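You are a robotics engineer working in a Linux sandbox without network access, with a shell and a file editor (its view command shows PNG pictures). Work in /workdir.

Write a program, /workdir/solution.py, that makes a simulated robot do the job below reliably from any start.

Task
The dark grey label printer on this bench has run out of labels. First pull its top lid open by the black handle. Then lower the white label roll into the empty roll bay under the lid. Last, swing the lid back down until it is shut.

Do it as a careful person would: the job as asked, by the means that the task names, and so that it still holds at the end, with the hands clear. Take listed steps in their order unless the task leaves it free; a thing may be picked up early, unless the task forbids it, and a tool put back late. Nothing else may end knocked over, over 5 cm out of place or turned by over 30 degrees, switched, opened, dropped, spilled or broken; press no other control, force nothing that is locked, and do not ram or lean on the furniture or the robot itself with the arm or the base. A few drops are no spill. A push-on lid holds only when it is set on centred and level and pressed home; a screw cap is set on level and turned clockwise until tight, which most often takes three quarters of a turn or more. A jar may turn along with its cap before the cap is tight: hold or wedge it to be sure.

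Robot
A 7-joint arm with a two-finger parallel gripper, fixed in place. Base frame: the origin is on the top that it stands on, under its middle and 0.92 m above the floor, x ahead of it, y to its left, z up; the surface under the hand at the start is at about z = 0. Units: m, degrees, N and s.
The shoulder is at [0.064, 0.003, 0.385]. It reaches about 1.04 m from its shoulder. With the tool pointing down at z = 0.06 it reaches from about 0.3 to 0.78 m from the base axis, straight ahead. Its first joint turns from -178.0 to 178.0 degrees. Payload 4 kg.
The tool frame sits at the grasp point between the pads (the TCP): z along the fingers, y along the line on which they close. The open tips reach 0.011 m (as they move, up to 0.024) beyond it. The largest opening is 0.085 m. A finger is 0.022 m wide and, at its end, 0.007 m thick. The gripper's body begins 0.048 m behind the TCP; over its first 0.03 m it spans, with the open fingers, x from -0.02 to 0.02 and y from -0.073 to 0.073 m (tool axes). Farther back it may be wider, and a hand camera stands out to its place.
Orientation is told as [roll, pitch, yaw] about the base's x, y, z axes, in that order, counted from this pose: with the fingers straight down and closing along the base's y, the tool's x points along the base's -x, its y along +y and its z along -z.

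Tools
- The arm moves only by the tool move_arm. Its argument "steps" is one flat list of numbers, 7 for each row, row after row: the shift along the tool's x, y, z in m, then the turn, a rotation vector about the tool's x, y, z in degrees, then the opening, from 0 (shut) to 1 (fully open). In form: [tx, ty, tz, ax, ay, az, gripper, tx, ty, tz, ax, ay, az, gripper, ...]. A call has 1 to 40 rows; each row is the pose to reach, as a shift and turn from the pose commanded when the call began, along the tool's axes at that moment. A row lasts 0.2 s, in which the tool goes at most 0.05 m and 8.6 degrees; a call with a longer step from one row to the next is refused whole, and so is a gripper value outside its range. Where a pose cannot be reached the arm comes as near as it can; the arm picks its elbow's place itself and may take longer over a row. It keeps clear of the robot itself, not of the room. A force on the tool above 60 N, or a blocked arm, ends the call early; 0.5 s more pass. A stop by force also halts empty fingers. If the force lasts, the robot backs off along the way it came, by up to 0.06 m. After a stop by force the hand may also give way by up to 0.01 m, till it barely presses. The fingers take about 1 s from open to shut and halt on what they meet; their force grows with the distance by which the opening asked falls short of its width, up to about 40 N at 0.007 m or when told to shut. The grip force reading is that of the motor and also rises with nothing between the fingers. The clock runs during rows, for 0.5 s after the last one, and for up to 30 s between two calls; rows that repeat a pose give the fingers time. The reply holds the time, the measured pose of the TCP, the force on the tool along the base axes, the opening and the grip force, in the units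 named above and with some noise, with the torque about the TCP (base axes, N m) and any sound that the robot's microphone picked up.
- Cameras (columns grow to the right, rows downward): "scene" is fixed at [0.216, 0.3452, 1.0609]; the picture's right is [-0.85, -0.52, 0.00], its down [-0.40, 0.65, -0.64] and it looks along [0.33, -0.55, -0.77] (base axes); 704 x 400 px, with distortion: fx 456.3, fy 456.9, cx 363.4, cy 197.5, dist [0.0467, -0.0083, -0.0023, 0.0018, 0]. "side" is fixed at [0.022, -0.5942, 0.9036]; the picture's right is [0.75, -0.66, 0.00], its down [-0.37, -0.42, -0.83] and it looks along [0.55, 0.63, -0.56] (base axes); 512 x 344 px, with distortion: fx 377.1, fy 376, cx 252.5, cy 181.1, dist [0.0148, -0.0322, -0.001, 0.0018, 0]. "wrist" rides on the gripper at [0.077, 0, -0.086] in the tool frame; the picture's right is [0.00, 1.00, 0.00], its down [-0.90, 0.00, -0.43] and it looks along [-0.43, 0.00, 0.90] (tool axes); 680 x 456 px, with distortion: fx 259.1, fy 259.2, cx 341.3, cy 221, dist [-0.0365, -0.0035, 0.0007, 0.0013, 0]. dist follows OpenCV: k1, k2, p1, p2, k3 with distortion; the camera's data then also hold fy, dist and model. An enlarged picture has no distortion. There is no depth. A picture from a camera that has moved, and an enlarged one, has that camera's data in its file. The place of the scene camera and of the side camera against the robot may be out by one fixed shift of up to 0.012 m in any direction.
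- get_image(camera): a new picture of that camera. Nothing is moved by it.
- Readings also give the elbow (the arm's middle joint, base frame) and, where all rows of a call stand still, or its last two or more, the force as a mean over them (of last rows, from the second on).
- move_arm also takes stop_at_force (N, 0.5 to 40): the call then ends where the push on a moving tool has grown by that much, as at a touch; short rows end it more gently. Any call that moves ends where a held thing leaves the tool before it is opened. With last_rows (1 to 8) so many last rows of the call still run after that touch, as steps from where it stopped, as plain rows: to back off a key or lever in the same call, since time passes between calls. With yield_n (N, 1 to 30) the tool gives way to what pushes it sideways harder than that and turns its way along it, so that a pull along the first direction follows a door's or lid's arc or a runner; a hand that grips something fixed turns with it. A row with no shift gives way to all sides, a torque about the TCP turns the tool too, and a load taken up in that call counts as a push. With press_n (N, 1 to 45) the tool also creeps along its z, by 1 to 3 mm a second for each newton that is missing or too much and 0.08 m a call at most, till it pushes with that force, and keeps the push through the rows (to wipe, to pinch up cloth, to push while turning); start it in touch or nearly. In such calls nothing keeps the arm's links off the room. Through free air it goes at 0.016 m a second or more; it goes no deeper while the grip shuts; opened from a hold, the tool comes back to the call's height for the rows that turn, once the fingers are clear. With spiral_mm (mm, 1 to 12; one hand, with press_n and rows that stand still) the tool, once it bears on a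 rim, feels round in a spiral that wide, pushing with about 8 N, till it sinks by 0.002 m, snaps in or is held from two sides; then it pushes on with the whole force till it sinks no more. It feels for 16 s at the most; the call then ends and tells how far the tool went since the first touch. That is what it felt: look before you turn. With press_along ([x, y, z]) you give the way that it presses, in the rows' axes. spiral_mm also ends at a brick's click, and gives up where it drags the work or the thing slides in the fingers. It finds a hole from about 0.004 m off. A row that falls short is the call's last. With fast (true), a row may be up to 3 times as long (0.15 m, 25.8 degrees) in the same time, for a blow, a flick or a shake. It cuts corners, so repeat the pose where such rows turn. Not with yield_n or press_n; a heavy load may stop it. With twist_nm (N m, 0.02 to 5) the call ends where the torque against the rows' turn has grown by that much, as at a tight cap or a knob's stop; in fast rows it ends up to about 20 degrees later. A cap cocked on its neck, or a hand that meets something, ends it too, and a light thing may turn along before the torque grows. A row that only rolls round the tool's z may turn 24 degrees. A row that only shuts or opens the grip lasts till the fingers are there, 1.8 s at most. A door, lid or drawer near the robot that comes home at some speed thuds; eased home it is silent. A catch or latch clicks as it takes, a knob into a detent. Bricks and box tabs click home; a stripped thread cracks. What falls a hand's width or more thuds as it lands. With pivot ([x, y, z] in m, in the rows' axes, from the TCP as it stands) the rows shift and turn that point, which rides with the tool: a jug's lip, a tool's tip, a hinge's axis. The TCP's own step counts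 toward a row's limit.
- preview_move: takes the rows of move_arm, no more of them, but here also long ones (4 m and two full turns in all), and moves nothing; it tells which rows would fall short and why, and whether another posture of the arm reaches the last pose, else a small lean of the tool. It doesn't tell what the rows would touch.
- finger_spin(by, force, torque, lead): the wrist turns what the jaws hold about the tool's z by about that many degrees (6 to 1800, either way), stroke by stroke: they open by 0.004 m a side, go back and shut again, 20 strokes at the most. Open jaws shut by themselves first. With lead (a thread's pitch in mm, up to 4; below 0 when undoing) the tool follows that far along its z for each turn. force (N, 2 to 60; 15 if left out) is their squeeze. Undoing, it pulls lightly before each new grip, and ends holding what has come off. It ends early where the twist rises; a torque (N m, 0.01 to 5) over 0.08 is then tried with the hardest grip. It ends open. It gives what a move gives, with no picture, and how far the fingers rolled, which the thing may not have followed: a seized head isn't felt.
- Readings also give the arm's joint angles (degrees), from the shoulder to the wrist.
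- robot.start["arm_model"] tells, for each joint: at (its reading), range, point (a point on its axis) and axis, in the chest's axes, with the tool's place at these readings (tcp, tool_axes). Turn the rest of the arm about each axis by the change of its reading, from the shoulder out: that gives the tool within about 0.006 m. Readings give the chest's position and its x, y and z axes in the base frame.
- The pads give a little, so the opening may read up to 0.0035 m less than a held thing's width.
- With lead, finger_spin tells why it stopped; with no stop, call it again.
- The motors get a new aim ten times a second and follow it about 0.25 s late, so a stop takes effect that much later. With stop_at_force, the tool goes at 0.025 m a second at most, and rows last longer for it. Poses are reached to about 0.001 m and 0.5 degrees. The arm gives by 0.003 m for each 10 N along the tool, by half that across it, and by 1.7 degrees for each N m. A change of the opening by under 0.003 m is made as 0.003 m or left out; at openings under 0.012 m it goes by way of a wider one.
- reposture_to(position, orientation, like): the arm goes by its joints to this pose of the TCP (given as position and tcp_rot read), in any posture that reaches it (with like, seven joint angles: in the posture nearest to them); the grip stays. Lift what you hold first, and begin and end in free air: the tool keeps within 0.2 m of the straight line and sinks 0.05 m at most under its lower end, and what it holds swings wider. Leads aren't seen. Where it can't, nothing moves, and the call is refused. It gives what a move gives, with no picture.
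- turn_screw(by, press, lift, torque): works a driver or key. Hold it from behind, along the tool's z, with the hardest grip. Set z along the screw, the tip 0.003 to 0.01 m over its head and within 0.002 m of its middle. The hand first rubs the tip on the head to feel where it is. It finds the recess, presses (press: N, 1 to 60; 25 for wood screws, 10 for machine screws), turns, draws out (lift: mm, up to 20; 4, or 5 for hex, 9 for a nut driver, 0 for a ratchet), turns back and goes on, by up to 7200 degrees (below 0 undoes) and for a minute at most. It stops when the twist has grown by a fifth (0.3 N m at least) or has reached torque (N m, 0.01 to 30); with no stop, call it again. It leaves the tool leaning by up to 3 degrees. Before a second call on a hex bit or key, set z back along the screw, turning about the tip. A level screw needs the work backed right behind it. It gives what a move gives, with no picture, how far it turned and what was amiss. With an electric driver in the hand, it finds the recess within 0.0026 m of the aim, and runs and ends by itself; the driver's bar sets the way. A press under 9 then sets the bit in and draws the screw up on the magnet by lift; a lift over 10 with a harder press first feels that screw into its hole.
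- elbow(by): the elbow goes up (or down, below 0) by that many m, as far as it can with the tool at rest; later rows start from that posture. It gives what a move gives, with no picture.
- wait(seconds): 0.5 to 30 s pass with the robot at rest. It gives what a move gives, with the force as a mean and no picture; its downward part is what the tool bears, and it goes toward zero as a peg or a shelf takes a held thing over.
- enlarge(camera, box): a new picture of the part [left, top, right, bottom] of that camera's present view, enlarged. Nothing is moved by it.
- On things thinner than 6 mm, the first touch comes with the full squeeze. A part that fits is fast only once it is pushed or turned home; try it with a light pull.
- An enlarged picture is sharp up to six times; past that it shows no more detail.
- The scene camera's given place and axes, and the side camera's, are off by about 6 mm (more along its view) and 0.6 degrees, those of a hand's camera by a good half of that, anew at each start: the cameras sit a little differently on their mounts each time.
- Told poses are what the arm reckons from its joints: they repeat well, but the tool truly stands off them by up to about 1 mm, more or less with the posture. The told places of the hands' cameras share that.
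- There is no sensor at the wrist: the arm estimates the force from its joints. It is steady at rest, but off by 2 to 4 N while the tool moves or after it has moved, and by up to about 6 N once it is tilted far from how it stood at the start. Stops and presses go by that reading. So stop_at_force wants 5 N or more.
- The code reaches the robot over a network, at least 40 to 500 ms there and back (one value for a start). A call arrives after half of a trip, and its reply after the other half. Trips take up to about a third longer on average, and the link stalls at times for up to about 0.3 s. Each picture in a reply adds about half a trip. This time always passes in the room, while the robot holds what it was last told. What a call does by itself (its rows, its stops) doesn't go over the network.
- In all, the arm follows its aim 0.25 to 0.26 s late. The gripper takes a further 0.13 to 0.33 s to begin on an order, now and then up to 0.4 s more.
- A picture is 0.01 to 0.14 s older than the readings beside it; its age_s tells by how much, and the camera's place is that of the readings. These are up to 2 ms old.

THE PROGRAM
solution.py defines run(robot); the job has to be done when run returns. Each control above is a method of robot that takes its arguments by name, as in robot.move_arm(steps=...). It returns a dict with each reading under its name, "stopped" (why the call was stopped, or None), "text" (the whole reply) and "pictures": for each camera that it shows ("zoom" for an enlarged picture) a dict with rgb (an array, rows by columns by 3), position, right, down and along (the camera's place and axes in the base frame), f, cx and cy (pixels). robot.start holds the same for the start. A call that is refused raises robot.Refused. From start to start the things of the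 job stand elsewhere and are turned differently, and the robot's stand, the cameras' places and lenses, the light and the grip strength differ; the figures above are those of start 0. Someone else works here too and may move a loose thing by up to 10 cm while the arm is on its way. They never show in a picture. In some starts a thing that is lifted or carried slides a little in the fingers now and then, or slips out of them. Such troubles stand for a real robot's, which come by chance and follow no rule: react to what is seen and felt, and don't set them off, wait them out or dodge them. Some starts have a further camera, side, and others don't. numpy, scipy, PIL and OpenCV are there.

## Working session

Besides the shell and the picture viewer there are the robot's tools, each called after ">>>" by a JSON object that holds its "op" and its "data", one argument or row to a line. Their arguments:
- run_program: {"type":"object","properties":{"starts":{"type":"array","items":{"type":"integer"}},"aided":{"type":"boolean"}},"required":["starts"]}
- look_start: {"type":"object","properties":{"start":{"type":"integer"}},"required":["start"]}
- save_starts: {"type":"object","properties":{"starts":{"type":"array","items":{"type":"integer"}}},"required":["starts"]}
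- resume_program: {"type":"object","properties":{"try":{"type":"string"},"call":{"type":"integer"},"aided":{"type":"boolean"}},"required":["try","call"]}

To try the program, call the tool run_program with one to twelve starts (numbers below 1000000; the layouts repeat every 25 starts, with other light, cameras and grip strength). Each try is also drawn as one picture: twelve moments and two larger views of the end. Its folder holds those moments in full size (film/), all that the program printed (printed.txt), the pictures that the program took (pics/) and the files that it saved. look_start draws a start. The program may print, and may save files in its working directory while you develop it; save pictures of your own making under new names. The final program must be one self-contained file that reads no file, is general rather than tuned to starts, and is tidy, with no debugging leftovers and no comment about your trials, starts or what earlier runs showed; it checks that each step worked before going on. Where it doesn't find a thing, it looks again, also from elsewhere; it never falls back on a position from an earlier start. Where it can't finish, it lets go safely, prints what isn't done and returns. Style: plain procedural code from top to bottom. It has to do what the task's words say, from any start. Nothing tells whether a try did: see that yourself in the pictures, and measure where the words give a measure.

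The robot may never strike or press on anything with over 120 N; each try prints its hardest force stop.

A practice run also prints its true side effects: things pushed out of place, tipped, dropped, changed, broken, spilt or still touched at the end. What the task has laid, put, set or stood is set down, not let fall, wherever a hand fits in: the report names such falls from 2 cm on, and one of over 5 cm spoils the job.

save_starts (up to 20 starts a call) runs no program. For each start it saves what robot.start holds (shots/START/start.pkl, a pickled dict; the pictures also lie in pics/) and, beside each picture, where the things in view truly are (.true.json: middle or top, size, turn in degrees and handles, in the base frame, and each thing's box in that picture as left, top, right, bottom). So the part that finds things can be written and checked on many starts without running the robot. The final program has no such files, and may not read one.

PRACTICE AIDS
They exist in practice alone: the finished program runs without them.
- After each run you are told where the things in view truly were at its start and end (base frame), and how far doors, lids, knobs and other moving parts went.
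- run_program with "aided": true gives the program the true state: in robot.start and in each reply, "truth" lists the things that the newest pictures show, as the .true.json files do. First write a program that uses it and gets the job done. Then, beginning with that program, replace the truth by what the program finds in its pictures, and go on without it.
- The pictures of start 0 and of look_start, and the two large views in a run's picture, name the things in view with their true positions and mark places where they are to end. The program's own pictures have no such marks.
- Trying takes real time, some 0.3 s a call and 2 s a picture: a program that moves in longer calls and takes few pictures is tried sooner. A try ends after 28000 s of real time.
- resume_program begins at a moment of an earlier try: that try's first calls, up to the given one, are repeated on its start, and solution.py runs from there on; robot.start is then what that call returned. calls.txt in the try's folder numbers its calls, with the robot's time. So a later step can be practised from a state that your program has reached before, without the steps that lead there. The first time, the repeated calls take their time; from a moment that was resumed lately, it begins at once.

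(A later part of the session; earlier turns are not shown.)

```bash
cd /workdir; cat dev/mk.sh; wc -l dev/p*.py; cat dev/p1.py dev/p2.py
```

```text
#!/bin/bash
cd /workdir
cat dev/p1.py dev/p2.py dev/p3.py dev/p4.py > dev/sol.py
cp dev/sol.py solution.py
if [ "$1" != final ]; then
echo "NOSIDE=${NOSIDE:-0}; TRACE='find_printer fit_lid measure_lid measure_lid_from_above fit_model plan_bar_stroke plan_finger_stroke plan_pick spot_roll measure_roll measure_held roll_is_in_bay find_route reach_lid draw_in $EXTRA'.split()" >> solution.py
cat dev/dbg.py >> solution.py
fi
  200 dev/p1.py
  203 dev/p2.py
  196 dev/p3.py
  425 dev/p4.py
 1024 total
"""Load the label printer: pull the lid open, stand the roll in the bay, shut the lid.

Poses are 4 x 4 matrices in the base frame; units are m, degrees and N.
Printer frame: on the bench under the middle of the hinge, x along the hinge, y to the front.
Roll frame: in the middle of the end face that is gripped, z out of that face.
"""
from itertools import chain, islice, product
from types import SimpleNamespace

import cv2
import numpy as np
from scipy.optimize import least_squares
from scipy.sparse.csgraph import dijkstra
from scipy.spatial.transform import Rotation

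X, Y, Z = np.eye(3)

PRINTER_HALF_WIDTH, PRINTER_LENGTH, PRINTER_TOP = 0.14, 0.433, 0.27
FRONT_TOP, FRONT_ROUNDING = 0.261, 0.011
LID_LENGTH, LID_THICKNESS, LID_BEVEL = 0.279, 0.018, 0.0075
HANDLE = (0.0, 0.25, 0.03)              # middle of the bar, from the hinge
BAR_THICKNESS = 0.011
BAY_MIDDLE, BAY_FLOOR, BAY_RIM = 0.128, 0.09, 0.25
ROLL_RADIUS, ROLL_HEIGHT, CORE_RADIUS = 0.055, 0.104, 0.022
ROLL_WALL, WALL_MIDDLE = 0.039, 0.0355  # as the jaws hold it, with one finger in the core
FULL_OPENING = 0.085


class Stuck(Exception):
    """A step cannot be finished."""


# ---------------------------------------------------------------- poses

def shift(x=0.0, y=0.0, z=0.0):
    pose = np.eye(4)
    pose[:3, 3] = x, y, z
    return pose


def turn(axis, degrees):
    pose = np.eye(4)
    pose[:3, :3] = cv2.Rodrigues(np.asarray(axis, float) * np.radians(degrees))[0]
    return pose


DOWN = turn(Y, 180)                     # the tool with its fingers straight down


def inverse(pose):
    return np.linalg.inv(pose)


def place(pose, points):
    return np.asarray(points) @ pose[:3, :3].T + pose[:3, 3]


def as_step(pose):
    """A pose as six numbers: its shift and its rotation vector."""
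    return np.r_[pose[:3, 3], Rotation.from_matrix(pose[:3, :3]).as_rotvec(degrees=True)]


def from_step(step):
    return shift(*step[:3]) @ turn(step[3:], 1.0)


def between(start, end, length, angle):
    """Poses along the straight way to end, at most length and angle apart."""
    step = as_step(inverse(start) @ end)
    count = int(max(np.linalg.norm(step[:3]) / length, np.linalg.norm(step[3:]) / angle)) + 1
    return [start @ from_step(step * i / count) for i in range(1, count + 1)]


def tool_pose(reading):
    pose = shift(*reading["position"])
    pose[:3, :3] = Rotation.from_euler("xyz", reading["tcp_rot"], degrees=True).as_matrix()
    return pose @ DOWN


def lid_pose(printer, angle):
    return printer @ shift(z=PRINTER_TOP) @ turn(X, angle)


def heading_of(pose):
    return np.degrees(np.arctan2(pose[1, 0], pose[0, 0]))


# ---------------------------------------------------------------- the arm and its room

def read_arm(start):
    model = start["arm_model"]
    chest = shift(*start["chest position"])
    chest[:3, :3] = np.transpose(start["chest axes"])
    tool = shift(*model["tcp"])
    tool[:3, :3] = Rotation.from_matrix(np.transpose(model["tool_axes"])).as_matrix()
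    axes = np.array(model["axis"]) @ chest[:3, :3].T
    low, high = np.transpose(model["range"])
    spare = np.array([8, 5, 8, 8, 8, 3, 8])
    return SimpleNamespace(at=np.array(model["at"]), low=low + spare, high=high - spare,
                           points=place(chest, model["point"]), tool=chest @ tool,
                           axes=axes / np.linalg.norm(axes, axis=1, keepdims=True))


def forward(arm, joints):
    """The tool's pose, and a point on each joint's axis with that axis."""
    moved, points, axes = np.eye(4), [], []
    for point, axis, angle in zip(arm.points, arm.axes, joints - arm.at):
        points.append(place(moved, point))
        axes.append(moved[:3, :3] @ axis)
        link = turn(axis, angle)
        link[:3, 3] = point - link[:3, :3] @ point
        moved = moved @ link
    return moved @ arm.tool, np.array(points), np.array(axes)


def solve_joints(arm, pose, joints, hold_elbow=False):
    """Joint angles near the given ones that put the tool at pose, or None."""
    for _ in range(30):
        tool, points, axes = forward(arm, joints)
        twist = cv2.Rodrigues(pose[:3, :3] @ tool[:3, :3].T)[0].ravel()
        error = np.r_[pose[:3, 3] - tool[:3, 3], 0.3 * twist]
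        if np.linalg.norm(error) < 3e-4:
            return joints
        jacobian = np.vstack([np.cross(axes, tool[:3, 3] - points).T, 0.3 * axes.T])
        if hold_elbow:
            jacobian[:, 2] = 0
        change = np.degrees(jacobian.T @ np.linalg.solve(jacobian @ jacobian.T + 1e-4 * np.eye(6), error))
        joints = joints + change * min(1.0, 25 / np.abs(change).max())
    return None


def balls(start, end, count):
    """A row of balls, each (x, y, z, radius)."""
    return np.linspace(start, end, count)


def finger_tip(width):
    """How far the tips reach beyond the TCP at this opening."""
    return np.sqrt(0.0575 ** 2 - (width / 2 - 0.0055) ** 2) - 0.033


def hand_shape(width):
    """Balls that outline the hand, in the tool frame."""
    tip, pad = finger_tip(width), width / 2
    parts = [balls((0, 0, -0.125, 0.04), (0, 0, -0.31, 0.05), 9),
             balls((0, -0.025, -0.075, 0.02), (0, 0.025, -0.075, 0.02), 3),
             balls((0.08, -0.01, -0.1, 0.022), (0.08, 0.01, -0.1, 0.022), 2),
             balls((0.06, -0.03, -0.155, 0.022), (0.06, 0.03, -0.155, 0.022), 3),
             balls((-0.045, 0, -0.1, 0.02), (-0.045, 0, -0.115, 0.02), 2)]
    outline = np.array([(0.011, pad, tip, 0), (0.011, pad + 0.007, tip, 0),
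                        (0.007, pad + 0.0135, tip - 0.006, 0), (0.0135, pad + 0.032, tip - 0.05, 0),
                        (0.0135, 0.063 + 0.14 * width, -0.072, 0)])
    finger = np.vstack([balls(a, b, n) for a, b, n in zip(outline, outline[1:], (2, 2, 12, 8))])
    return np.vstack(parts + [finger * (x, y, 1, 1) for x, y in product((1, -1), repeat=2)])


def place_balls(pose, shape):
    return np.c_[place(pose, shape[:, :3]), shape[:, 3]]


def arm_shape(arm, joints, hand):
    """Balls that outline the moving part of the robot, in the base frame."""
    tool, points, _ = forward(arm, joints)
    shoulder, elbow, wrist = points[[1, 3, 5]]
    return np.vstack([balls((*shoulder, 0.055), (*elbow, 0.06), 10),
                      balls((*elbow, 0.06), (*wrist, 0.06), 9), place_balls(tool, hand)])


def box_gap(shape, pose, low, high, bevel=0.0):
    """The least distance from any of the balls to a box."""
    low, high = np.array(low) + bevel, np.array(high) - bevel
    beyond = np.abs(place(inverse(pose), shape[:, :3]) - (low + high) / 2) - (high - low) / 2
    distance = np.linalg.norm(np.maximum(beyond, 0), axis=1) + np.minimum(beyond.max(axis=1), 0)
    return (distance - bevel - shape[:, 3]).min()


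def lid_gap(shape, lid):
    return box_gap(shape, lid, (-PRINTER_HALF_WIDTH, 0, -LID_THICKNESS),
                   (PRINTER_HALF_WIDTH, LID_LENGTH, 0), LID_BEVEL)


def room_gap(rig, shape, lid_angle=None):
    """The least distance to the bench, the robot's stand and mast, and the printer's fixed parts;
    with a lid angle, to the lid and its handle too."""
    base, half = np.eye(4), PRINTER_HALF_WIDTH
    gaps = [(shape[:, 2] - shape[:, 3]).min(),
            box_gap(shape, base, (-0.11, -0.13, 0), (0.12, 0.23, 0.11)),
            box_gap(shape, base, (0.01, -0.05, 0), (0.11, 0.05, 0.27)),
            box_gap(shape, base, (-0.085, 0.145, 0), (-0.035, 0.195, 0.8), 0.02),
            box_gap(shape, base, (-0.11, 0.11, 0.75), (0.0, 0.23, 0.92), 0.02)]
    if rig.printer is not None:
        gaps += [box_gap(shape, rig.printer, (-half, 0, 0), (half, LID_LENGTH, BAY_RIM)),
                 box_gap(shape, rig.printer, (-half, LID_LENGTH, 0), (half, PRINTER_LENGTH, FRONT_TOP)),
                 box_gap(shape, rig.printer, (-0.09, PRINTER_LENGTH, 0), (0.09, PRINTER_LENGTH + 0.05, 0.19))]
        if lid_angle is not None:
            lid = lid_pose(rig.printer, lid_angle)
            gaps += [lid_gap(shape, lid), box_gap(shape, lid, (-0.056, 0.244, 0), (0.056, 0.256, 0.036))]
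    return min(gaps)


# ---------------------------------------------------------------- pictures

def read_view(rig, picture, name):
    """A picture with its camera's pose, and a mask of the pixels that the robot does not hide."""
    pose = shift(*picture["position"])
    pose[:3, :3] = Rotation.from_matrix(np.c_[picture["right"], picture["down"], picture["along"]]).as_matrix()
    lens = np.array([[picture["f"], 0, picture["cx"]], [0, picture.get("fy", picture["f"]), picture["cy"]], [0, 0, 1]])
    view = SimpleNamespace(rgb=np.asarray(picture["rgb"], np.float32), pose=pose, lens=lens, wrist=name == "wrist",
                           distortion=np.array(picture.get("dist", np.zeros(5)), float))
    hidden = np.zeros(view.rgb.shape[:2], np.uint8)
    shape = arm_shape(rig.arm, np.array(rig.now["joint angles"]), hand_shape(rig.now["opening"]))
    depths = place(inverse(pose), shape[:, :3])[:, 2]
    for pixel, depth, radius in zip(project(view, shape[:, :3]), depths, shape[:, 3]):
        if depth > radius + 0.02 and np.abs(pixel).max() < 2000:
            size = picture["f"] * (radius + 0.005) / depth
            cv2.circle(hidden, (int(pixel[0]), int(pixel[1])), int(size) + 1, 1, -1)
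    if view.wrist:
        hidden[int(0.72 * len(hidden)):] = 1
        view.pose = pose @ rig.mount
    view.free = 1 - hidden.astype(np.float32)
    return view


def project(view, points, mount=np.eye(4)):
    """The pixels at which points show; far off the picture for those outside the field of view."""
    local = place(inverse(view.pose @ mount), points)
    depth = np.maximum(local[..., 2], 1e-6)
    x, y = local[..., 0] / depth, local[..., 1] / depth
    k1, k2, p1, p2, k3 = view.distortion
    r2 = x * x + y * y
    radial = 1 + r2 * (k1 + r2 * (k2 + r2 * k3))
    u = x * radial + 2 * p1 * x * y + p2 * (r2 + 2 * x * x)
    v = y * radial + 2 * p2 * x * y + p1 * (r2 + 2 * y * y)
    pixels = np.stack([u, v], axis=-1) * view.lens.diagonal()[:2] + view.lens[:2, 2]
    return np.where(r2[..., None] < 3.5, pixels, -9999.0)


def sample(image, pixels):
    """An image's values at a two-dimensional array of pixels; zero outside the image."""
    return cv2.remap(image, pixels.astype(np.float32), None, cv2.INTER_LINEAR)


def level_grid(middle, half, cell, height):
    steps = np.arange(-half, half + cell / 2, cell)
    x, y = np.meshgrid(middle[0] + steps, middle[1] + steps)
    return np.stack([x, y, np.full_like(x, height)], axis=-1)


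def guess_printer(views, rejected):
    """Where a printer-sized block is dark in all the views. Front and back may be swapped."""
    cell, dark, seen = 0.01, 1.0, 0.0
    for view in views:
        value, level = view.rgb.max(axis=2), np.percentile(view.rgb.max(axis=2), 75)
        grey = (value < 0.65 * level) & (np.ptp(view.rgb, axis=2) < 0.08 * level + 0.22 * value)
        light = cv2.blur((~grey) * view.free, (3, 3))
        for height in (0.03, 0.14, 0.26):
            grid = level_grid((0, 0), 1.2, cell, height)
            pixels = project(view, grid)
            dark = dark * (1 - 0.6 * sample(light, pixels))
            seen = seen + sample(view.free, pixels) / 3
    solid = (dark * np.clip(seen / 2, 0, 1)).astype(np.float32)
    distance = np.linalg.norm(grid[..., :2], axis=2)
    allowed = (distance > 0.3) & (distance < 0.95)
    for point in rejected:
        allowed &= np.linalg.norm(grid[..., :2] - point[:2], axis=2) > 0.15
    best_score, best = -1.0, None
    for heading in range(0, 180, 5):
        local = np.abs(place(turn(Z, -heading), level_grid((0, 0), 0.34, cell, 0)))
        beyond = np.maximum(local[..., 0] - PRINTER_HALF_WIDTH, local[..., 1] - PRINTER_LENGTH / 2)
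        inside, around = beyond < 0, (beyond > 0) & (beyond < 0.05)
        score = cv2.filter2D(solid, -1, inside / inside.sum() - 0.7 * around / around.sum()) * allowed
        if score.max() > best_score:
            x, y, _ = grid.reshape(-1, 3)[score.argmax()]
            best_score, best = score.max(), shift(x, y) @ turn(Z, heading) @ shift(y=-PRINTER_LENGTH / 2)
    return best


def guess_rolls(view, height, middle=(0, 0), half=1.1):
    """Middles of white rings with a dark core that lie level at this height, with their scores."""
    cell = 0.004
    grid = level_grid(middle, half, cell, height)
    pixels = project(view, grid)
    white = sample(view.rgb.min(axis=2), pixels)
    free = sample(view.free, pixels)
    local = level_grid((0, 0), 0.08, cell, 0)
    radius, sector = np.hypot(local[..., 0], local[..., 1]), np.arctan2(local[..., 1], local[..., 0]) // (np.pi / 4)

    def mean_over(image, area):
        return cv2.filter2D(image, -1, area / area.sum())

    ring = np.min([mean_over(white, (radius > 0.029) & (radius < 0.046) & (sector == s)) for s in range(-4, 4)], axis=0)
    outside = np.sort([mean_over(white, (radius > 0.064) & (radius < 0.078) & (sector == s)) for s in range(-4, 4)], axis=0)
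    core = mean_over(white, radius < 0.015)
    score = (ring - np.maximum(core, 0.8 * outside[1])) / (ring + 40) * (mean_over(free, radius < 0.02) > 0.9)
    peaks = (score == cv2.dilate(score, np.ones((15, 15)))) & (score > 0.2)
    return list(zip(score[peaks], grid[peaks]))


def bevelled_box(low, high, profile):
    """Corners of a box whose edges follow a profile of (sideways, upright) insets."""
    low, high, corners = np.array(low), np.array(high), []
    for signs, (side, up) in product(product((1, -1), repeat=3), profile):
        for inset in ((side, profile[0][0], up), (profile[0][0], side, up)):
            corners.append((low + high) / 2 + np.array(signs) * ((high - low) / 2 - inset))
    return np.array(corners)


def circle(radius, z, count=48):
    angles = np.linspace(0, 2 * np.pi, count, endpoint=False)
    return np.c_[radius * np.cos(angles), radius * np.sin(angles), np.full(count, z)]


LID_CORNERS = bevelled_box((-PRINTER_HALF_WIDTH, 0, -LID_THICKNESS), (PRINTER_HALF_WIDTH, LID_LENGTH, 0),
                           [(LID_BEVEL, 0), (0, LID_BEVEL)])
PRINTER_CORNERS = np.vstack([
    LID_CORNERS + (0, 0, PRINTER_TOP),
    bevelled_box((-PRINTER_HALF_WIDTH, LID_LENGTH, 0), (PRINTER_HALF_WIDTH, PRINTER_LENGTH, FRONT_TOP),
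                 [FRONT_ROUNDING * (1 - np.array([np.sin(a), np.cos(a)])) for a in np.linspace(0, np.pi / 2, 5)]),
    [(-PRINTER_HALF_WIDTH, 0, 0), (PRINTER_HALF_WIDTH, 0, 0)]])

BAR_CORNERS = np.vstack([circle(BAR_THICKNESS / 2, x, 12) for x in (-0.04, 0.04)])[:, ::-1] + HANDLE
ROLL_CORNERS = np.vstack([circle(ROLL_RADIUS, 0), circle(ROLL_RADIUS, -ROLL_HEIGHT)])

# A model has convex bodies, each with the sign of the step in brightness out of its outline (0: either).
# Only the outline beyond the given coordinates counts.
PRINTER_MODEL = SimpleNamespace(bodies=[(PRINTER_CORNERS, 1)], channel=np.max, spacing=0.008, beyond=(-1, -1, 0.06))
LID_MODEL = SimpleNamespace(bodies=[(LID_CORNERS, 0), (BAR_CORNERS, 1)], channel=np.max, spacing=0.004,
                            beyond=(-1, 0.12, -1))
UNDERSIDE_MODEL = SimpleNamespace(bodies=[(LID_CORNERS, 1)], channel=np.max, spacing=0.004, beyond=(-1, 0.12, -1))
ROLL_MODEL = SimpleNamespace(bodies=[(ROLL_CORNERS, -1), (circle(CORE_RADIUS, 0), 1)], channel=np.min, spacing=0.003,
                             beyond=(-1, -1, -1))


def match_outline(view, model, pose, mount, search):
    """Look across a model's outline for its edges, up to search pixels to either side.

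    Gives the outline's points in view, the directions across it, the edges' pixels and their contrast.
    """
    points, alongs, signs = [], [], []
    for corners, sign in model.bodies:
        local = place(inverse(view.pose @ mount) @ pose, corners)
        flat = local[:, :2] / np.maximum(local[:, 2:], 0.01)
        ring = corners[cv2.convexHull(flat.astype(np.float32), returnPoints=False).ravel()]
        for a, b in zip(ring, np.roll(ring, -1, axis=0)):
            count = int(np.linalg.norm(b - a) / model.spacing + 0.5)
            points += [a + (b - a) * (i + 0.5) / count for i in range(count)]
            alongs += [(b - a) * 0.01] * count
            signs += [[sign]] * count
    points, signs = np.array(points), np.array(signs)
    pixels = project(view, place(pose, points), mount)
    across = (project(view, place(pose, points + alongs), mount) - pixels) @ [[0, -1], [1, 0]]
    across /= np.linalg.norm(across, axis=1, keepdims=True) + 1e-9
    offsets = np.arange(-search - 1.5, search + 1.6, 0.5)
    lines = pixels[:, None] + offsets[:, None] * across[:, None]
    profile = sample(cv2.GaussianBlur(model.channel(view.rgb, axis=2), (0, 0), 0.7), lines)
    rise = profile[:, 4:] - profile[:, :-4]
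    rise = np.where(signs, signs * rise, np.abs(rise))
    peak = rise[:, 1:-1].argmax(axis=1) + 1
    before, contrast, after = (rise[np.arange(len(rise)), peak + i] for i in (-1, 0, 1))
    found = offsets[2:][peak] + np.clip(0.25 * (before - after) / np.minimum(before - 2 * contrast + after, -1e-3), -1, 1)
    shown = (sample(view.free, lines).min(axis=1) > 0.99) & (points > model.beyond).all(axis=1)
    return points[shown], across[shown], (pixels + found[:, None] * across)[shown], contrast[shown]


def fit_model(views, model, pose, spread, mount_spread=(0,) * 6, searches=(16, 8, 4, 2)):
    """Fit a model's pose, and a correction to the wrist camera's mount, to the edges in some views.

    The spreads say how far off each of the six numbers of the two poses may be (0: not at all).
    Gives both, and the share of the outline in view that lies on an edge.
    """
    spread, state = np.r_[spread, mount_spread], np.zeros(12)

    def unpack(state):
        return pose @ from_step((state * spread)[:6]), from_step((state * spread)[6:])

    def misses(state, matches):
        body, mount = unpack(state)
        return np.concatenate([((project(view, place(body, points), mount) - edges) * across).sum(axis=1)
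                               .clip(-50, 50) * (contrast > 8)
                               for view, (points, across, edges, contrast) in zip(views, matches)])

    for search in searches:
        matches = [match_outline(view, model, *unpack(state), search) for view in views]
        state = least_squares(lambda s: np.r_[0.15 * search * np.arctan(2 * misses(s, matches) / search), s],
                              state, max_nfev=25).x
    matches = [match_outline(view, model, *unpack(state), 3) for view in views]
    good = (np.abs(misses(state, matches)) < 1.5) & (np.concatenate([m[3] for m in matches]) > 8)
    return *unpack(state), good.sum() / max(len(good), 40)


def handle_contrast(views, printer):
    """How much darker than the lid it is where the shut lid's handle and front gap should be."""
    ratios = []
    for view, (y, z, half) in product(views, [(HANDLE[1], PRINTER_TOP + HANDLE[2], 0.035),
                                              (LID_LENGTH + 0.001, PRINTER_TOP - 0.012, 0.11)]):
        strip = np.array([[(x, y + dy, z) for x in np.linspace(-half, half, 20)] for dy in (-0.004, 0, 0.004, -0.013)])
        pixels = project(view, place(printer, strip))
        if sample(view.free, pixels).min() > 0.99:
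            values = sample(view.rgb.max(axis=2), pixels).mean(axis=1)
            ratios.append(1 - values[:3].min() / values[3])
    return np.mean(ratios) if ratios else 0.0
```

```bash
cd /workdir; cat dev/p3.py
```

```text
# ---------------------------------------------------------------- planning

def allowed(rig, joints, hand, margin, lid_angle):
    """Whether a posture lies within the joints' ranges and keeps clear of the known room."""
    return (joints is not None and np.all(joints > rig.arm.low) and np.all(joints < rig.arm.high)
            and room_gap(rig, arm_shape(rig.arm, joints, hand), lid_angle) > margin)


def postures(rig, pose, hand, margin, lid_angle):
    """Allowed postures for a tool pose, the most upright elbow first."""
    wrist = place(pose, (0, 0, -0.31)) - rig.arm.points[1]
    if np.linalg.norm(wrist) > 0.74:
        return
    for elbow in (0, 25, -25, 50, -50):
        joints = np.array([np.degrees(np.arctan2(wrist[1], wrist[0])), 25, elbow, 70, 0, 60, 0])
        seen_from_tool = inverse(forward(rig.arm, joints)[0]) @ pose
        joints[6] = -np.degrees(np.arctan2(seen_from_tool[1, 0], seen_from_tool[0, 0]))
        joints = solve_joints(rig.arm, pose, joints, hold_elbow=True)
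        if joints is not None and allowed(rig, (joints + 180) % 360 - 180, hand, margin, lid_angle):
            yield (joints + 180) % 360 - 180


def strain(joints):
    """How awkward a posture is: the elbow swung out, or joints near their ends."""
    easy = np.clip(joints, (-120, -20, 0, 25, -70, -100, -120), (120, 72, 0, 125, 70, 100, 120))
    return np.abs(joints - easy) @ (1, 2, 0.5, 2, 0.5, 2, 1)


def strain_along(rig, joints, way, margin):
    """The worst strain as the arm follows a list of (lid angle, tool pose); infinite if its links can't."""
    worst = 0.0
    for lid_angle, pose in way:
        joints = solve_joints(rig.arm, pose, joints)
        if not allowed(rig, joints, np.array([(0, 0, -0.25, 0.05)]), margin, lid_angle):
            return np.inf
        worst = max(worst, strain(joints))
    return worst


def easiest_start(rig, way, hand, margin):
    """The least strain with which a way can be followed and the posture to begin it in, or None."""
    lid_angle, first = way[0]
    options = [(strain_along(rig, joints, way, margin), joints) for joints in postures(rig, first, hand, 0.008, lid_angle)]
    return min((option for option in options if option[0] < np.inf), key=lambda option: option[0], default=None)


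def way_points(rig, joints):
    """Postures that may serve to get away from this one: with the tool lifted, and with the arm drawn up."""
    tool = forward(rig.arm, joints)[0]
    lifted = [solve_joints(rig.arm, shift(x, y, z) @ tool, joints) for z in (0.07, 0.17, 0.3)
              for x, y in ((0, 0), (0.05, 0), (-0.05, 0), (0, 0.05), (0, -0.05))]
    lifted += [joints - (0, lift, 0, 0, 0, 0, 0) for lift in (6, 15)]
    drawn_up = [np.array([joints[0] + swing, shoulder, 0, elbow, 0, 180 - shoulder - elbow, joints[6]])
                for swing in (0, 25, -25) for shoulder, elbow in ((-8, 88), (8, 60), (15, 75), (25, 45))]
    return lifted + drawn_up


def find_route(rig, start, goal, hand):
    """Postures to pass on the way to the goal so that the arm keeps clear, or None."""
    ends = [arm_shape(rig.arm, joints, hand) for joints in (start, goal)]
    end_gaps = [room_gap(rig, shape, rig.lid) for shape in ends]

    def keeps_off(joints):
        shape = arm_shape(rig.arm, joints, hand)
        near_ends = [gap - 0.003 + 0.12 * np.linalg.norm(shape[-1] - end[-1]) for gap, end in zip(end_gaps, ends)]
        return room_gap(rig, shape, rig.lid) > min(0.04, *near_ends)

    def clear(a, b):
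        line = np.linspace(a, b, int(np.abs(b - a).max() / 2) + 2)
        return all(map(keeps_off, line[4::8])) and all(map(keeps_off, line))

    if clear(start, goal):
        return [goal]
    nodes = np.array([start, goal] + [joints for joints in way_points(rig, start) + way_points(rig, goal)
                                      if allowed(rig, joints, hand, 0, rig.lid) and keeps_off(joints)])
    lengths, passed = np.linalg.norm(nodes[:, None] - nodes, axis=2) + 20, set()
    while (onward := dijkstra(lengths, indices=1, return_predecessors=True)[1])[0] >= 0:
        route = [0]
        while route[-1] != 1:
            route.append(onward[route[-1]])
        for a, b in zip(route, route[1:]):
            if (a, b) not in passed and not clear(nodes[a], nodes[b]):
                lengths[a, b] = lengths[b, a] = np.inf
                break
            passed.add((a, b))
        else:
            return nodes[route[1:]]
    return None


# ---------------------------------------------------------------- moving

def take_reading(rig, reply, aim):
    """Note a reply and the pose now commanded. Tells whether the call ran to its end."""
    rig.now = reply
    done = not reply["stopped"] and not any(key.startswith("out of reach") for key in reply)
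    rig.aim = aim if done else tool_pose(reply)
    return done


def move(rig, poses, width=None, speed=0.15, **options):
    """Move the tool along straight lines through the poses. Tells whether it got to the last."""
    rig.width = rig.width if width is None else width
    path = [rig.aim]
    for pose in poses:
        path += between(path[-1], pose, 0.2 * speed, 6)
    for first in range(1, len(path), 40):
        part = path[first:first + 40]
        rows = [np.r_[as_step(inverse(rig.aim) @ pose), rig.width / FULL_OPENING] for pose in part]
        if not take_reading(rig, rig.robot.move_arm(steps=np.ravel(rows).tolist(), **options), part[-1]):
            return False
    return True


def set_jaws(rig, width):
    """Open or shut the jaws where they are. Gives the opening reached."""
    move(rig, [rig.aim], width)
    return rig.now["opening"]


def grips(rig, width, within):
    return abs(rig.now["opening"] - width) < within and rig.now["finger_force"] > 10


def carried_shape(rig):
    """The hand, with the roll if it holds it."""
    hand = hand_shape(rig.now["opening"])
    if rig.held is None:
        return hand
    rims = [np.c_[circle(ROLL_RADIUS, z, 16), np.zeros(16)] for z in np.linspace(0, -ROLL_HEIGHT, 7)]
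    return np.vstack([place_balls(rig.held, np.vstack(rims)), hand])


def reposture(rig, pose, joints):
    """Go by the joints to a pose; where the robot refuses that, lead the tool along the same way."""
    angles = Rotation.from_matrix((pose @ DOWN)[:3, :3]).as_euler("xyz", degrees=True)
    try:
        reply = rig.robot.reposture_to(position=pose[:3, 3].tolist(), orientation=angles.tolist(), like=joints.tolist())
    except rig.robot.Refused:
        way = np.linspace(rig.now["joint angles"], joints, 8)[1:-1]
        return move(rig, [forward(rig.arm, posture)[0] for posture in way] + [pose])
    return take_reading(rig, reply, pose)


def travel(rig, pose, goal):
    """Go to a pose in the given posture, round what is in the way. Tells whether it got there."""
    joints = np.array(rig.now["joint angles"])
    route = find_route(rig, joints, goal, carried_shape(rig))
    if route is None:
        return False
    for target in route:
        count = int(np.abs((target - joints) / (45, 35, 45, 45, 60, 60, 120)).max()) + 1
        for joints in np.linspace(joints, target, count + 1)[1:]:
            if not reposture(rig, pose if np.allclose(joints, goal) else forward(rig.arm, joints)[0], joints):
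                return False
    return True


def look(rig, camera="wrist"):
    if camera == "wrist":
        rig.now = rig.robot.wait(seconds=0.5)
    return read_view(rig, rig.robot.get_image(camera=camera)["pictures"][camera], camera)


def look_at(rig, target, distance, headings):
    """A view of the target from about this far above it, with the hand turned to one of the headings."""
    outward = target[:2] - rig.arm.points[0, :2]
    sideways = np.array([outward[1], -outward[0], 0]) / np.linalg.norm(outward)
    sight = np.array([-0.14, 0, 0.99])
    for lean, farther, heading in product((0, 12, 24, 40), (0, 0.08, 0.16), headings):
        spot = (0.077, 0, -0.086) + (distance + farther) * sight
        pose = shift(*target) @ turn(sideways, lean) @ turn(Z, heading) @ DOWN @ shift(*-spot)
        joints = next(postures(rig, pose, hand_shape(FULL_OPENING), 0.03, rig.lid), None)
        if joints is not None and travel(rig, pose, joints):
            return look(rig)
    return None


def nearest_first(rig, headings):
    """Headings of the hand in the order of how far they are from the present one."""
    return sorted(headings, key=lambda heading: -(turn(Z, heading) @ DOWN)[:3, 0] @ rig.aim[:3, 0])


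def look_around(rig):
    """Views from the fixed cameras, and then from the wrist, high over one part of the bench after another."""
    for camera in rig.fixed_cameras:
        yield look(rig, camera)
    yield look(rig)
    for bearing in (0, -45, -90, -135, 45, 80):
        joints = np.array([bearing, 10, 0, 50, 0, 105, 0.0])
        if travel(rig, forward(rig.arm, joints)[0], joints):
            yield look(rig)
            for camera in rig.fixed_cameras:
                yield look(rig, camera)
```

```bash
cd /workdir; cat dev/p4.py
```

```text
# ---------------------------------------------------------------- the printer

LID_TOLERANCE = 2.5                     # by how much the lid's angle as seen may be off


def find_printer(rig):
    """Measure where the printer stands, and with it how the wrist camera truly sits on the hand."""
    views = [read_view(rig, picture, name) for name, picture in rig.robot.start["pictures"].items()]
    more_views, rejected = look_around(rig), []
    for _ in range(4):
        rig.printer = guess = guess_printer(views, rejected)
        middle = place(guess, (0, PRINTER_LENGTH / 2, PRINTER_TOP))
        inward = np.degrees(np.arctan2(-middle[1], -middle[0]))
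        rolls = np.copysign(1, rig.now["joint angles"][6]) * np.array([135, 45, -45, -135])
        close = [look_at(rig, middle, distance, [inward - roll])
                 for roll, distance in zip(rolls, (0.38, 0.28, 0.38, 0.28))]
        close = [view for view in close if view is not None]
        if len(close) >= 3:
            ends = [guess, guess @ shift(y=PRINTER_LENGTH) @ turn(Z, 180)]
            fits = [fit_model(close, PRINTER_MODEL, end, (0.02, 0.02, 0.001, 0, 0, 5), (0.003,) * 3 + (0.25,) * 3,
                              (30, 16, 8, 4, 2)) for end in ends]
            contrasts = [handle_contrast(close, printer) for printer, _, _ in fits]
            printer, mount, share = fits[np.argmax(contrasts)]
            if share > 0.55 and max(contrasts) - min(contrasts) > 0.15:
                rig.printer, rig.mount = printer, mount
                return
        again = guess_printer(views + close, rejected)
        if np.linalg.norm(place(again, (0, PRINTER_LENGTH / 2, PRINTER_TOP)) - middle) < 0.02:
            rejected.append(middle)
        views += close + list(islice(more_views, 6))
    raise Stuck("the printer was not found")


def fit_lid(rig, view, angle):
    """How well the lid's outline fits a view near this angle, and the angle at which it fits best."""
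    lid = lid_pose(rig.printer, angle)
    model = UNDERSIDE_MODEL if place(inverse(lid), view.pose[:3, 3])[2] < -0.08 else LID_MODEL
    lid, _, share = fit_model([view], model, lid, (0.001, 0.001, 0.001, 4, 0, 0), searches=(12, 6, 3))
    angle = as_step(inverse(rig.printer) @ lid)[3]
    return share * (-LID_TOLERANCE < angle < 100 + LID_TOLERANCE), max(angle, 0.0)


def measure_lid_from_above(rig):
    """Look from high above how far open the lid stands. Tells whether it was seen."""
    for heading in nearest_first(rig, heading_of(rig.printer) + np.array([0, 180])):
        view = look_at(rig, place(rig.printer, (0, 0.15, PRINTER_TOP)), 0.45, [heading])
        if view is not None:
            fits = [fit_lid(rig, view, angle) for angle in (rig.lid, *range(0, 101, 4))]
            score, angle = max((share + 0.1 * (abs(angle - rig.lid) < LID_TOLERANCE), angle) for share, angle in fits)
            if score > 0.5:
                rig.lid = angle
                return True
    return False


def measure_lid(rig):
    """Look whether the lid stands where the hand left it, and else where it does. Tells whether it was seen."""
    share, angle = fit_lid(rig, look(rig), rig.lid)
    if share < 0.4 or abs(angle - rig.lid) > LID_TOLERANCE:
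        return measure_lid_from_above(rig)
    rig.lid = angle
    return True


# ---------------------------------------------------------------- the lid
#
# The jaws take the handle's bar and pull the lid up as far as the arm can hold on. Where that is short
# of upright, one finger is hooked in behind the bar and takes it the rest of the way.
# A hold is a function that gives the tool's pose for a lid angle.

WIDE_OPEN, OPEN_ENOUGH, SHUT_ENOUGH = 92, 86, 1.5
BAR_OPENING, BAR_BEYOND_TCP, SHUT_LEAN = 0.021, 0.012, -30


def bar_hold(printer, top, lean, tilt, side):
    """The jaws shut on the bar, tilted along it. The hand rolls round the bar toward the lid's front
    edge as the lid rises, till it has the given lean at the top."""
    return lambda angle: (lid_pose(printer, angle) @ shift(*HANDLE)
                          @ turn(X, np.interp(angle, (0, top), (SHUT_LEAN, lean))) @ turn(Y, tilt)
                          @ turn(Z, side) @ DOWN @ shift(z=-BAR_BEYOND_TCP))


def finger_hold(printer, lean, tilt, side, closing):
    """The open jaws astride the lid's front edge: the far finger's back on the bar,
    or, for closing, its pad on the lid."""
    spot, off, depth = ((0, LID_LENGTH - LID_BEVEL, 0), 0, 0.012) if closing else (HANDLE, 0.0185, 0.011)
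    return lambda angle: (lid_pose(printer, angle) @ shift(*spot) @ turn(X, lean - angle) @ turn(Y, tilt)
                          @ shift(0, off + FULL_OPENING / 2, -depth)
                          @ turn(Z, side) @ DOWN @ shift(z=-finger_tip(FULL_OPENING)))


def way_out(rig, pose, tip_over):
    """Poses from a hold on the lid to clear of it. Tipping the hand over on the way saves reach."""
    away = pose @ shift(z=-0.06)
    tips = place(away, (0, 0, 0.02))
    return [pose, pose @ shift(z=-0.02), shift(*tips) @ turn(rig.printer[:3, 0], -tip_over) @ shift(*-tips) @ away]


def arc(hold, start, end, step):
    return [hold(angle) for angle in np.linspace(start, end, int(abs(end - start) / step) + 2)]


def plan_stroke(rig, hold, start, end, width):
    """How to swing the lid from start to end in this hold, or None if the arm can't."""
    hand = hand_shape(width)
    for tip_over in (0, 15):
        way_in = way_out(rig, hold(start), tip_over * (start > 30))[::-1]
        leaving = way_out(rig, hold(end), tip_over * (end > 30))
        ends = [(start, pose) for pose in way_in] + [(end, pose) for pose in leaving]
        if any(np.linalg.norm(place(pose, (0, 0, -0.31)) - rig.arm.points[1]) > 0.735 for _, pose in ends):
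            continue
        if width == BAR_OPENING and any(lid_gap(place_balls(pose, hand), lid_pose(rig.printer, angle)) < 0.0005
                                        or room_gap(rig, place_balls(pose, hand)) < 0.004 for angle, pose in ends):
            continue
        way = ends[:3] + [(angle, hold(angle)) for angle in np.linspace(start, end, 7)[1:-1]] + ends[3:]
        if (best := easiest_start(rig, way, hand, 0.02)) is not None:
            return SimpleNamespace(hold=hold, width=width, start=start, end=end, tip_over=tip_over,
                                   strain=best[0], joints=best[1])
    return None


def easiest_stroke(rig, strokes):
    """Of some planned strokes, the one that is least awkward and nearest to the present posture, or None."""
    return min(filter(None, strokes), default=None,
               key=lambda stroke: stroke.strain + 0.1 * np.abs(stroke.joints - rig.now["joint angles"]).sum())


def plan_bar_stroke(rig, opening):
    """The stroke with the jaws on the bar that opens the lid widest, or shuts it from widest open."""
    for top in np.arange(WIDE_OPEN, 50, -2) if opening else np.arange(rig.lid, -0.1, -2):
        start, end = (rig.lid, top) if opening else (top, 0)
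        stroke = easiest_stroke(rig, (
            plan_stroke(rig, bar_hold(rig.printer, max(top, 50), lean, tilt, side), start, end, BAR_OPENING)
            for lean, tilt, side in product((-55, -62, -69, -75), (0, 15, -15, 30, -30), (0, 180))))
        if stroke is not None:
            return stroke
    raise Stuck("the handle's way is out of reach")


def plan_finger_stroke(rig, ends, closing):
    """The stroke with one finger to the first of these angles that is in reach, or None."""
    for end, tilt, backward in product(ends, (0, 15, -15), range(95, 121 if closing else 111, 5)):
        holds = [finger_hold(rig.printer, max(end, rig.lid) - backward, tilt, side, closing) for side in (0, 180)]
        stroke = easiest_stroke(rig, (plan_stroke(rig, hold, rig.lid, end, FULL_OPENING) for hold in holds))
        if stroke is not None:
            return stroke
    return None


def lid_way_out(rig, stroke, angle):
    return way_out(rig, stroke.hold(angle), stroke.tip_over * (angle > 30))


def reach_lid(rig, stroke, play):
    """Go to the beginning of a stroke, off by so many degrees. Tells whether the fingers are in place."""
    set_jaws(rig, stroke.width)
    if not travel(rig, lid_way_out(rig, stroke, rig.lid)[-1], stroke.joints):
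        return False
    way = lid_way_out(rig, stroke, rig.lid + play)
    if move(rig, way[::-1], stop_at_force=12):
        return True
    move(rig, way[-1:], speed=0.05)
    return False


def leave_lid(rig, stroke, play):
    """Let go of the lid and draw the hand clear."""
    set_jaws(rig, stroke.width)
    move(rig, lid_way_out(rig, stroke, rig.lid + play), speed=0.05)


def swing_lid(rig, stroke, end, speed, **options):
    """Follow the lid's arc, and note the angle that the hand got to."""
    angles = np.linspace(rig.lid, end, int(abs(end - rig.lid) / 0.25) + 2)
    move(rig, arc(stroke.hold, rig.lid, end, 40 * speed), speed=speed, **options)
    rig.lid = min(angles.clip(0), key=lambda angle: np.linalg.norm(stroke.hold(angle)[:3, 3] - rig.now["position"]))


def swing_by_bar(rig, stroke):
    """Swing the lid by its handle; a lid that is to shut is eased down till it rests on the printer."""
    if not reach_lid(rig, stroke, 0):
        return
    set_jaws(rig, 0)
    if grips(rig, BAR_THICKNESS, 0.004):
        swing_lid(rig, stroke, max(stroke.end, min(rig.lid, 4)), 0.06)
        if stroke.end == 0 and rig.lid < 6:
            swing_lid(rig, stroke, -2, 0.01, stop_at_force=14)
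    leave_lid(rig, stroke, 0)


def swing_by_finger(rig, stroke):
    way = np.sign(stroke.end - rig.lid)
    if reach_lid(rig, stroke, -1.2 * way):
        swing_lid(rig, stroke, stroke.end, 0.04)
        leave_lid(rig, stroke, -0.4 * way)


def open_lid(rig):
    for _ in range(5):
        stroke = plan_bar_stroke(rig, True)
        if stroke.end > rig.lid + 6:
            swing_by_bar(rig, stroke)
        elif (stroke := plan_finger_stroke(rig, np.arange(WIDE_OPEN, rig.lid + 3, -2), False)) is not None:
            swing_by_finger(rig, stroke)
        else:
            break
        if measure_lid(rig) and rig.lid >= OPEN_ENOUGH:
            return
    if rig.lid < 70:
        raise Stuck("the lid did not come open")


def shut_lid(rig):
    for _ in range(6):
        stroke = plan_bar_stroke(rig, False)
        if stroke.start == rig.lid:
            swing_by_bar(rig, stroke)
        elif (stroke := plan_finger_stroke(rig, [stroke.start - 6], True)) is not None:
            swing_by_finger(rig, stroke)
        if rig.lid > SHUT_ENOUGH:
            measure_lid(rig)
        elif measure_lid_from_above(rig) and rig.lid < LID_TOLERANCE:
            return
    raise Stuck("the lid did not shut")


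# ---------------------------------------------------------------- the roll

GRIP_DEPTH, ROLL_OPENING = 0.036, 0.053
LIFTING_REACH = 0.69                    # of the TCP from the shoulder; stretched farther, the arm can't lift the roll
BENCH_LIFT, BAY_LIFT = 0.06, PRINTER_TOP + 0.035 - BAY_FLOOR


def roll_grip(finger, tilt=0.0):
    """The tool's pose in the roll's frame: one finger in the core, the other outside toward +y."""
    return (shift(0, WALL_MIDDLE, 0.0007 * tilt - GRIP_DEPTH) @ turn(X, -tilt)
            @ turn(Z, finger) @ DOWN @ shift(z=-finger_tip(ROLL_WALL)))


def in_bay(rig):
    """The pose of the roll when it stands in the bay."""
    return rig.printer @ shift(0, BAY_MIDDLE, BAY_FLOOR + ROLL_HEIGHT)


def overreach(rig, pose):
    """How much too far out the tool would be for lifting the roll."""
    return max(np.linalg.norm(pose[:2, 3] - rig.arm.points[1, :2]) - LIFTING_REACH, 0.0)


def spot_roll(view, near=(0, 0), within=1.1):
    """The pose of the standing roll that shows best in a view, roughly; or None."""
    found = [(score, top) for score, top in guess_rolls(view, ROLL_HEIGHT, near, within) if score > 0.55]
    return shift(*max(found, key=lambda pair: pair[0])[1]) if found else None


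def measure_roll(view, expected):
    """The pose of the roll if it stands near the expected one, or None."""
    rough = spot_roll(view, expected[:2, 3], 0.25)
    roll, _, share = fit_model([view], ROLL_MODEL, expected if rough is None else rough, (0.01, 0.01, 0.001, 0, 0, 0))
    return roll if share > 0.6 else None


def find_roll(rig):
    """Look for the roll where it last stood, if it has been seen, and then all round."""
    for rough in chain([rig.roll], map(spot_roll, look_around(rig))):
        view = None if rough is None else look_at(rig, rough[:3, 3], 0.25, nearest_first(rig, range(0, 360, 30)))
        roll = None if view is None else measure_roll(view, rough)
        if roll is not None:
            return roll
    raise Stuck("the roll was not found")


def plan_lowering(rig, spot, lift, grip):
    """The strain and the posture from which the roll can be lowered to a spot in this grip, or None."""
    way = [(rig.lid, shift(z=height) @ spot @ grip) for height in np.linspace(lift, 0, 5)]
    return easiest_start(rig, way, hand_shape(ROLL_WALL), 0.008)


def plan_pick(rig, roll):
    """The turned roll frame, the finger for the core, the tilt and the posture with which to take the roll."""
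    hand = hand_shape(ROLL_OPENING)
    lowerings = {finger: plan_lowering(rig, in_bay(rig), BAY_LIFT, roll_grip(finger)) for finger in (0, 180)}
    for tilt in (0, 6, 12, 18, 25, 32):
        options = []
        for heading, finger in product(range(0, 360, 15), filter(lowerings.get, lowerings)):
            turned = roll @ turn(Z, heading)
            way = [(rig.lid, shift(z=height) @ turned @ roll_grip(finger, tilt)) for height in (BENCH_LIFT, 0.03, 0)]
            gap = min(room_gap(rig, place_balls(pose, hand), rig.lid) for _, pose in way)
            if gap > 0.006 and (plan := easiest_start(rig, way, hand, 0.008)) is not None:
                cost = (plan[0] + lowerings[finger][0] + 0.05 * abs(plan[1][6]) - 2000 * min(gap, 0.04)
                        + 5000 * overreach(rig, turned @ roll_grip(finger)))
                options.append((cost, turned, finger, tilt, plan[1]))
        if options:
            return min(options, key=lambda option: option[0])[1:]
    raise Stuck("the roll is out of reach")


def reach_roll(rig):
    """Bring the open jaws over the roll, following it if it has been moved. Gives the finger and tilt, or None."""
    roll = find_roll(rig)
    for _ in range(4):
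        rig.roll, finger, tilt, joints = plan_pick(rig, roll)
        if not travel(rig, shift(z=BENCH_LIFT) @ rig.roll @ roll_grip(finger, tilt), joints):
            return None
        roll = measure_roll(look(rig), rig.roll)
        if roll is None:
            return None
        if np.linalg.norm(roll[:3, 3] - rig.roll[:3, 3]) < 0.008:
            rig.roll[:3, 3] = roll[:3, 3]
            return finger, tilt
    return None


def draw_in(rig, finger):
    """Slide the gripped roll over the bench to where the arm can lift it."""
    upright = rig.roll @ roll_grip(finger)
    inward = np.r_[rig.arm.points[1, :2] - upright[:2, 3], 0]
    inward *= (overreach(rig, upright) + 0.015) / np.linalg.norm(inward)
    for swing in (0, 25, -25, 45, -45):
        nearer = shift(*place(turn(Z, swing), inward) / np.cos(np.radians(swing))) @ rig.roll
        if room_gap(rig, place_balls(nearer, np.c_[circle(ROLL_RADIUS, 0), np.zeros(48)])) > 0.015:
            rig.roll = nearer
            move(rig, [shift(z=rig.aim[2, 3] - upright[2, 3]) @ nearer @ roll_grip(finger)], stop_at_force=20)
            return


def holds_roll(rig):
    return grips(rig, ROLL_WALL, 0.008)


def measure_held(rig):
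    """Look how the roll sits in the hand. Tells whether it is still there."""
    view = look(rig)
    tool = tool_pose(rig.now)
    roll, _, share = fit_model([view], ROLL_MODEL, tool @ rig.held, (0.005, 0.005, 0.008, 6, 6, 0))
    if not holds_roll(rig):
        rig.held = None
    elif share > 0.5:
        rig.held = inverse(tool) @ roll
    return rig.held is not None


def leave_roll(rig):
    """Let go of the roll and draw the fingers up out of it."""
    set_jaws(rig, ROLL_OPENING)
    rig.held = None
    move(rig, [shift(z=BENCH_LIFT) @ rig.aim], speed=0.05)


def pick_roll(rig):
    """Take the roll by its wall and lift it a little. Tells whether it is held."""
    set_jaws(rig, ROLL_OPENING)
    if (hold := reach_roll(rig)) is None:
        return False
    finger, tilt = hold
    grasp = rig.roll @ roll_grip(finger, tilt)
    if move(rig, [shift(z=GRIP_DEPTH + 0.01) @ grasp]) and move(rig, [grasp], stop_at_force=8):
        set_jaws(rig, 0)
    if holds_roll(rig) and overreach(rig, rig.roll @ roll_grip(finger)) > 0:
        draw_in(rig, finger)
    elif holds_roll(rig):
        rig.held = inverse(roll_grip(finger))
        move(rig, [shift(z=BENCH_LIFT) @ grasp], speed=0.06)
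        if measure_held(rig):
            return True
    leave_roll(rig)
    return False


def set_down(rig, spot, lift):
    """Carry the roll to this high over a spot, lower it till it stands there and let go.
    Where it meets something on the way down, it is lifted again."""
    plan = plan_lowering(rig, spot, lift, inverse(rig.held))
    arrived = plan is not None and travel(rig, shift(z=lift) @ spot @ inverse(rig.held), plan[1])
    if not measure_held(rig) or not arrived:
        return
    standing = spot @ inverse(rig.held)
    move(rig, [shift(z=lift - sunk) @ standing for sunk in (0.01, 0.03)], speed=0.05)
    move(rig, [shift(z=-0.008) @ standing], stop_at_force=10)
    if not holds_roll(rig) or rig.now["position"][2] < standing[2, 3] + 0.015:
        leave_roll(rig)
    move(rig, [shift(z=lift) @ standing], speed=0.1)


def roll_is_in_bay(rig):
    """Look into the bay, from above if the camera is not over it."""
    spot = in_bay(rig)
    if np.linalg.norm(rig.aim[:2, 3] - spot[:2, 3]) < 0.06:
        view = look(rig)
    else:
        view = look_at(rig, spot[:3, 3], 0.4, nearest_first(rig, heading_of(rig.printer) + np.array([0, 180])))
    if view is None:
        return False
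    roll, _, share = fit_model([view], ROLL_MODEL, spot, (0.005, 0.01, 0.01, 0, 0, 0))
    return share > 0.5 and np.linalg.norm(roll[:3, 3] - spot[:3, 3]) < 0.02


def load_roll(rig):
    for _ in range(8):
        if rig.held is not None or pick_roll(rig):
            set_down(rig, in_bay(rig), BAY_LIFT)
            if rig.held is None and roll_is_in_bay(rig):
                return
    raise Stuck("the roll did not get into the bay")


# ---------------------------------------------------------------- the job

def run(robot):
    start = robot.start
    rig = SimpleNamespace(robot=robot, now=start, aim=tool_pose(start), width=FULL_OPENING, arm=read_arm(start),
                          fixed_cameras=[name for name in start["pictures"] if name != "wrist"],
                          mount=np.eye(4), printer=None, lid=0.0, roll=None, held=None)
    steps = [("find the printer", find_printer), ("open the lid", open_lid),
             ("put the roll in the bay", load_roll), ("shut the lid", shut_lid)]
    for index, (_, step) in enumerate(steps):
        try:
            step(rig)
        except (Stuck, robot.Refused) as reason:
            print(f"Stopped: {reason}. Not done: {', '.join(name for name, _ in steps[index:])}.")
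            for _ in range(3):
                if rig.held is not None:
                    set_down(rig, rig.roll, BENCH_LIFT)
            return
    print("Done: the roll stands in the bay and the lid is shut.")
```

```bash
cd /workdir; cat dev/g1.py; dev/mk.sh final; time OMP_NUM_THREADS=1 python3 dev/g1.py | tail -20
```

```text
import sys,os,pickle; sys.path.insert(0,'dev')
from t2 import *
from multiprocessing import Pool
def load(s):
    st=pickle.load(open(f'shots/{s}/start.pkl','rb'))
    T=truth(s)
    if 'lid' not in T: T=truth(s%25)
    lid=T['lid']; pr=shift(*lid['pivot'][:2])@turn(Z,np.degrees(np.arctan2(lid['axis'][1],lid['axis'][0])))
    rig=SimpleNamespace(arm=read_arm(st),now=st,mount=np.eye(4))
    return {n:read_view(rig,p,n) for n,p in st['pictures'].items()},pr
def err(g,pr):
    m=lambda p: place(p,(0,PRINTER_LENGTH/2,0))
    return 1000*np.linalg.norm(m(g)-m(pr)),abs((heading_of(g)-heading_of(pr)+90)%180-90)
STARTS=sorted(map(int,os.listdir('shots')))
def report(R):
    R=np.array(R)
    for k,name in enumerate(('all','noside')):
        e=R[:,k]; print(name,'mm',np.percentile(e[:,0],[50,90,97,100]).round(),'deg',np.percentile(e[:,1],[50,90,97,100]).round(),'bad',[(s,int(a),int(b)) for s,(a,b) in zip(STARTS,e) if a>28 or b>7])
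def one(s):
    V,pr=load(s)
    return err(guess_printer(list(V.values()),[]),pr),err(guess_printer([V['scene'],V['wrist']],[]),pr)
if __name__=='__main__':
    report(Pool(2).map(one,STARTS))
all mm [ 9. 18. 22. 26.] deg [0. 0. 0. 0.] bad []
noside mm [ 9. 20. 24. 94.] deg [ 0.  0.  0. 90.] bad [(80, 94, 90)]
real	0m20.711s
user	0m38.825s
sys	0m0.655s
```

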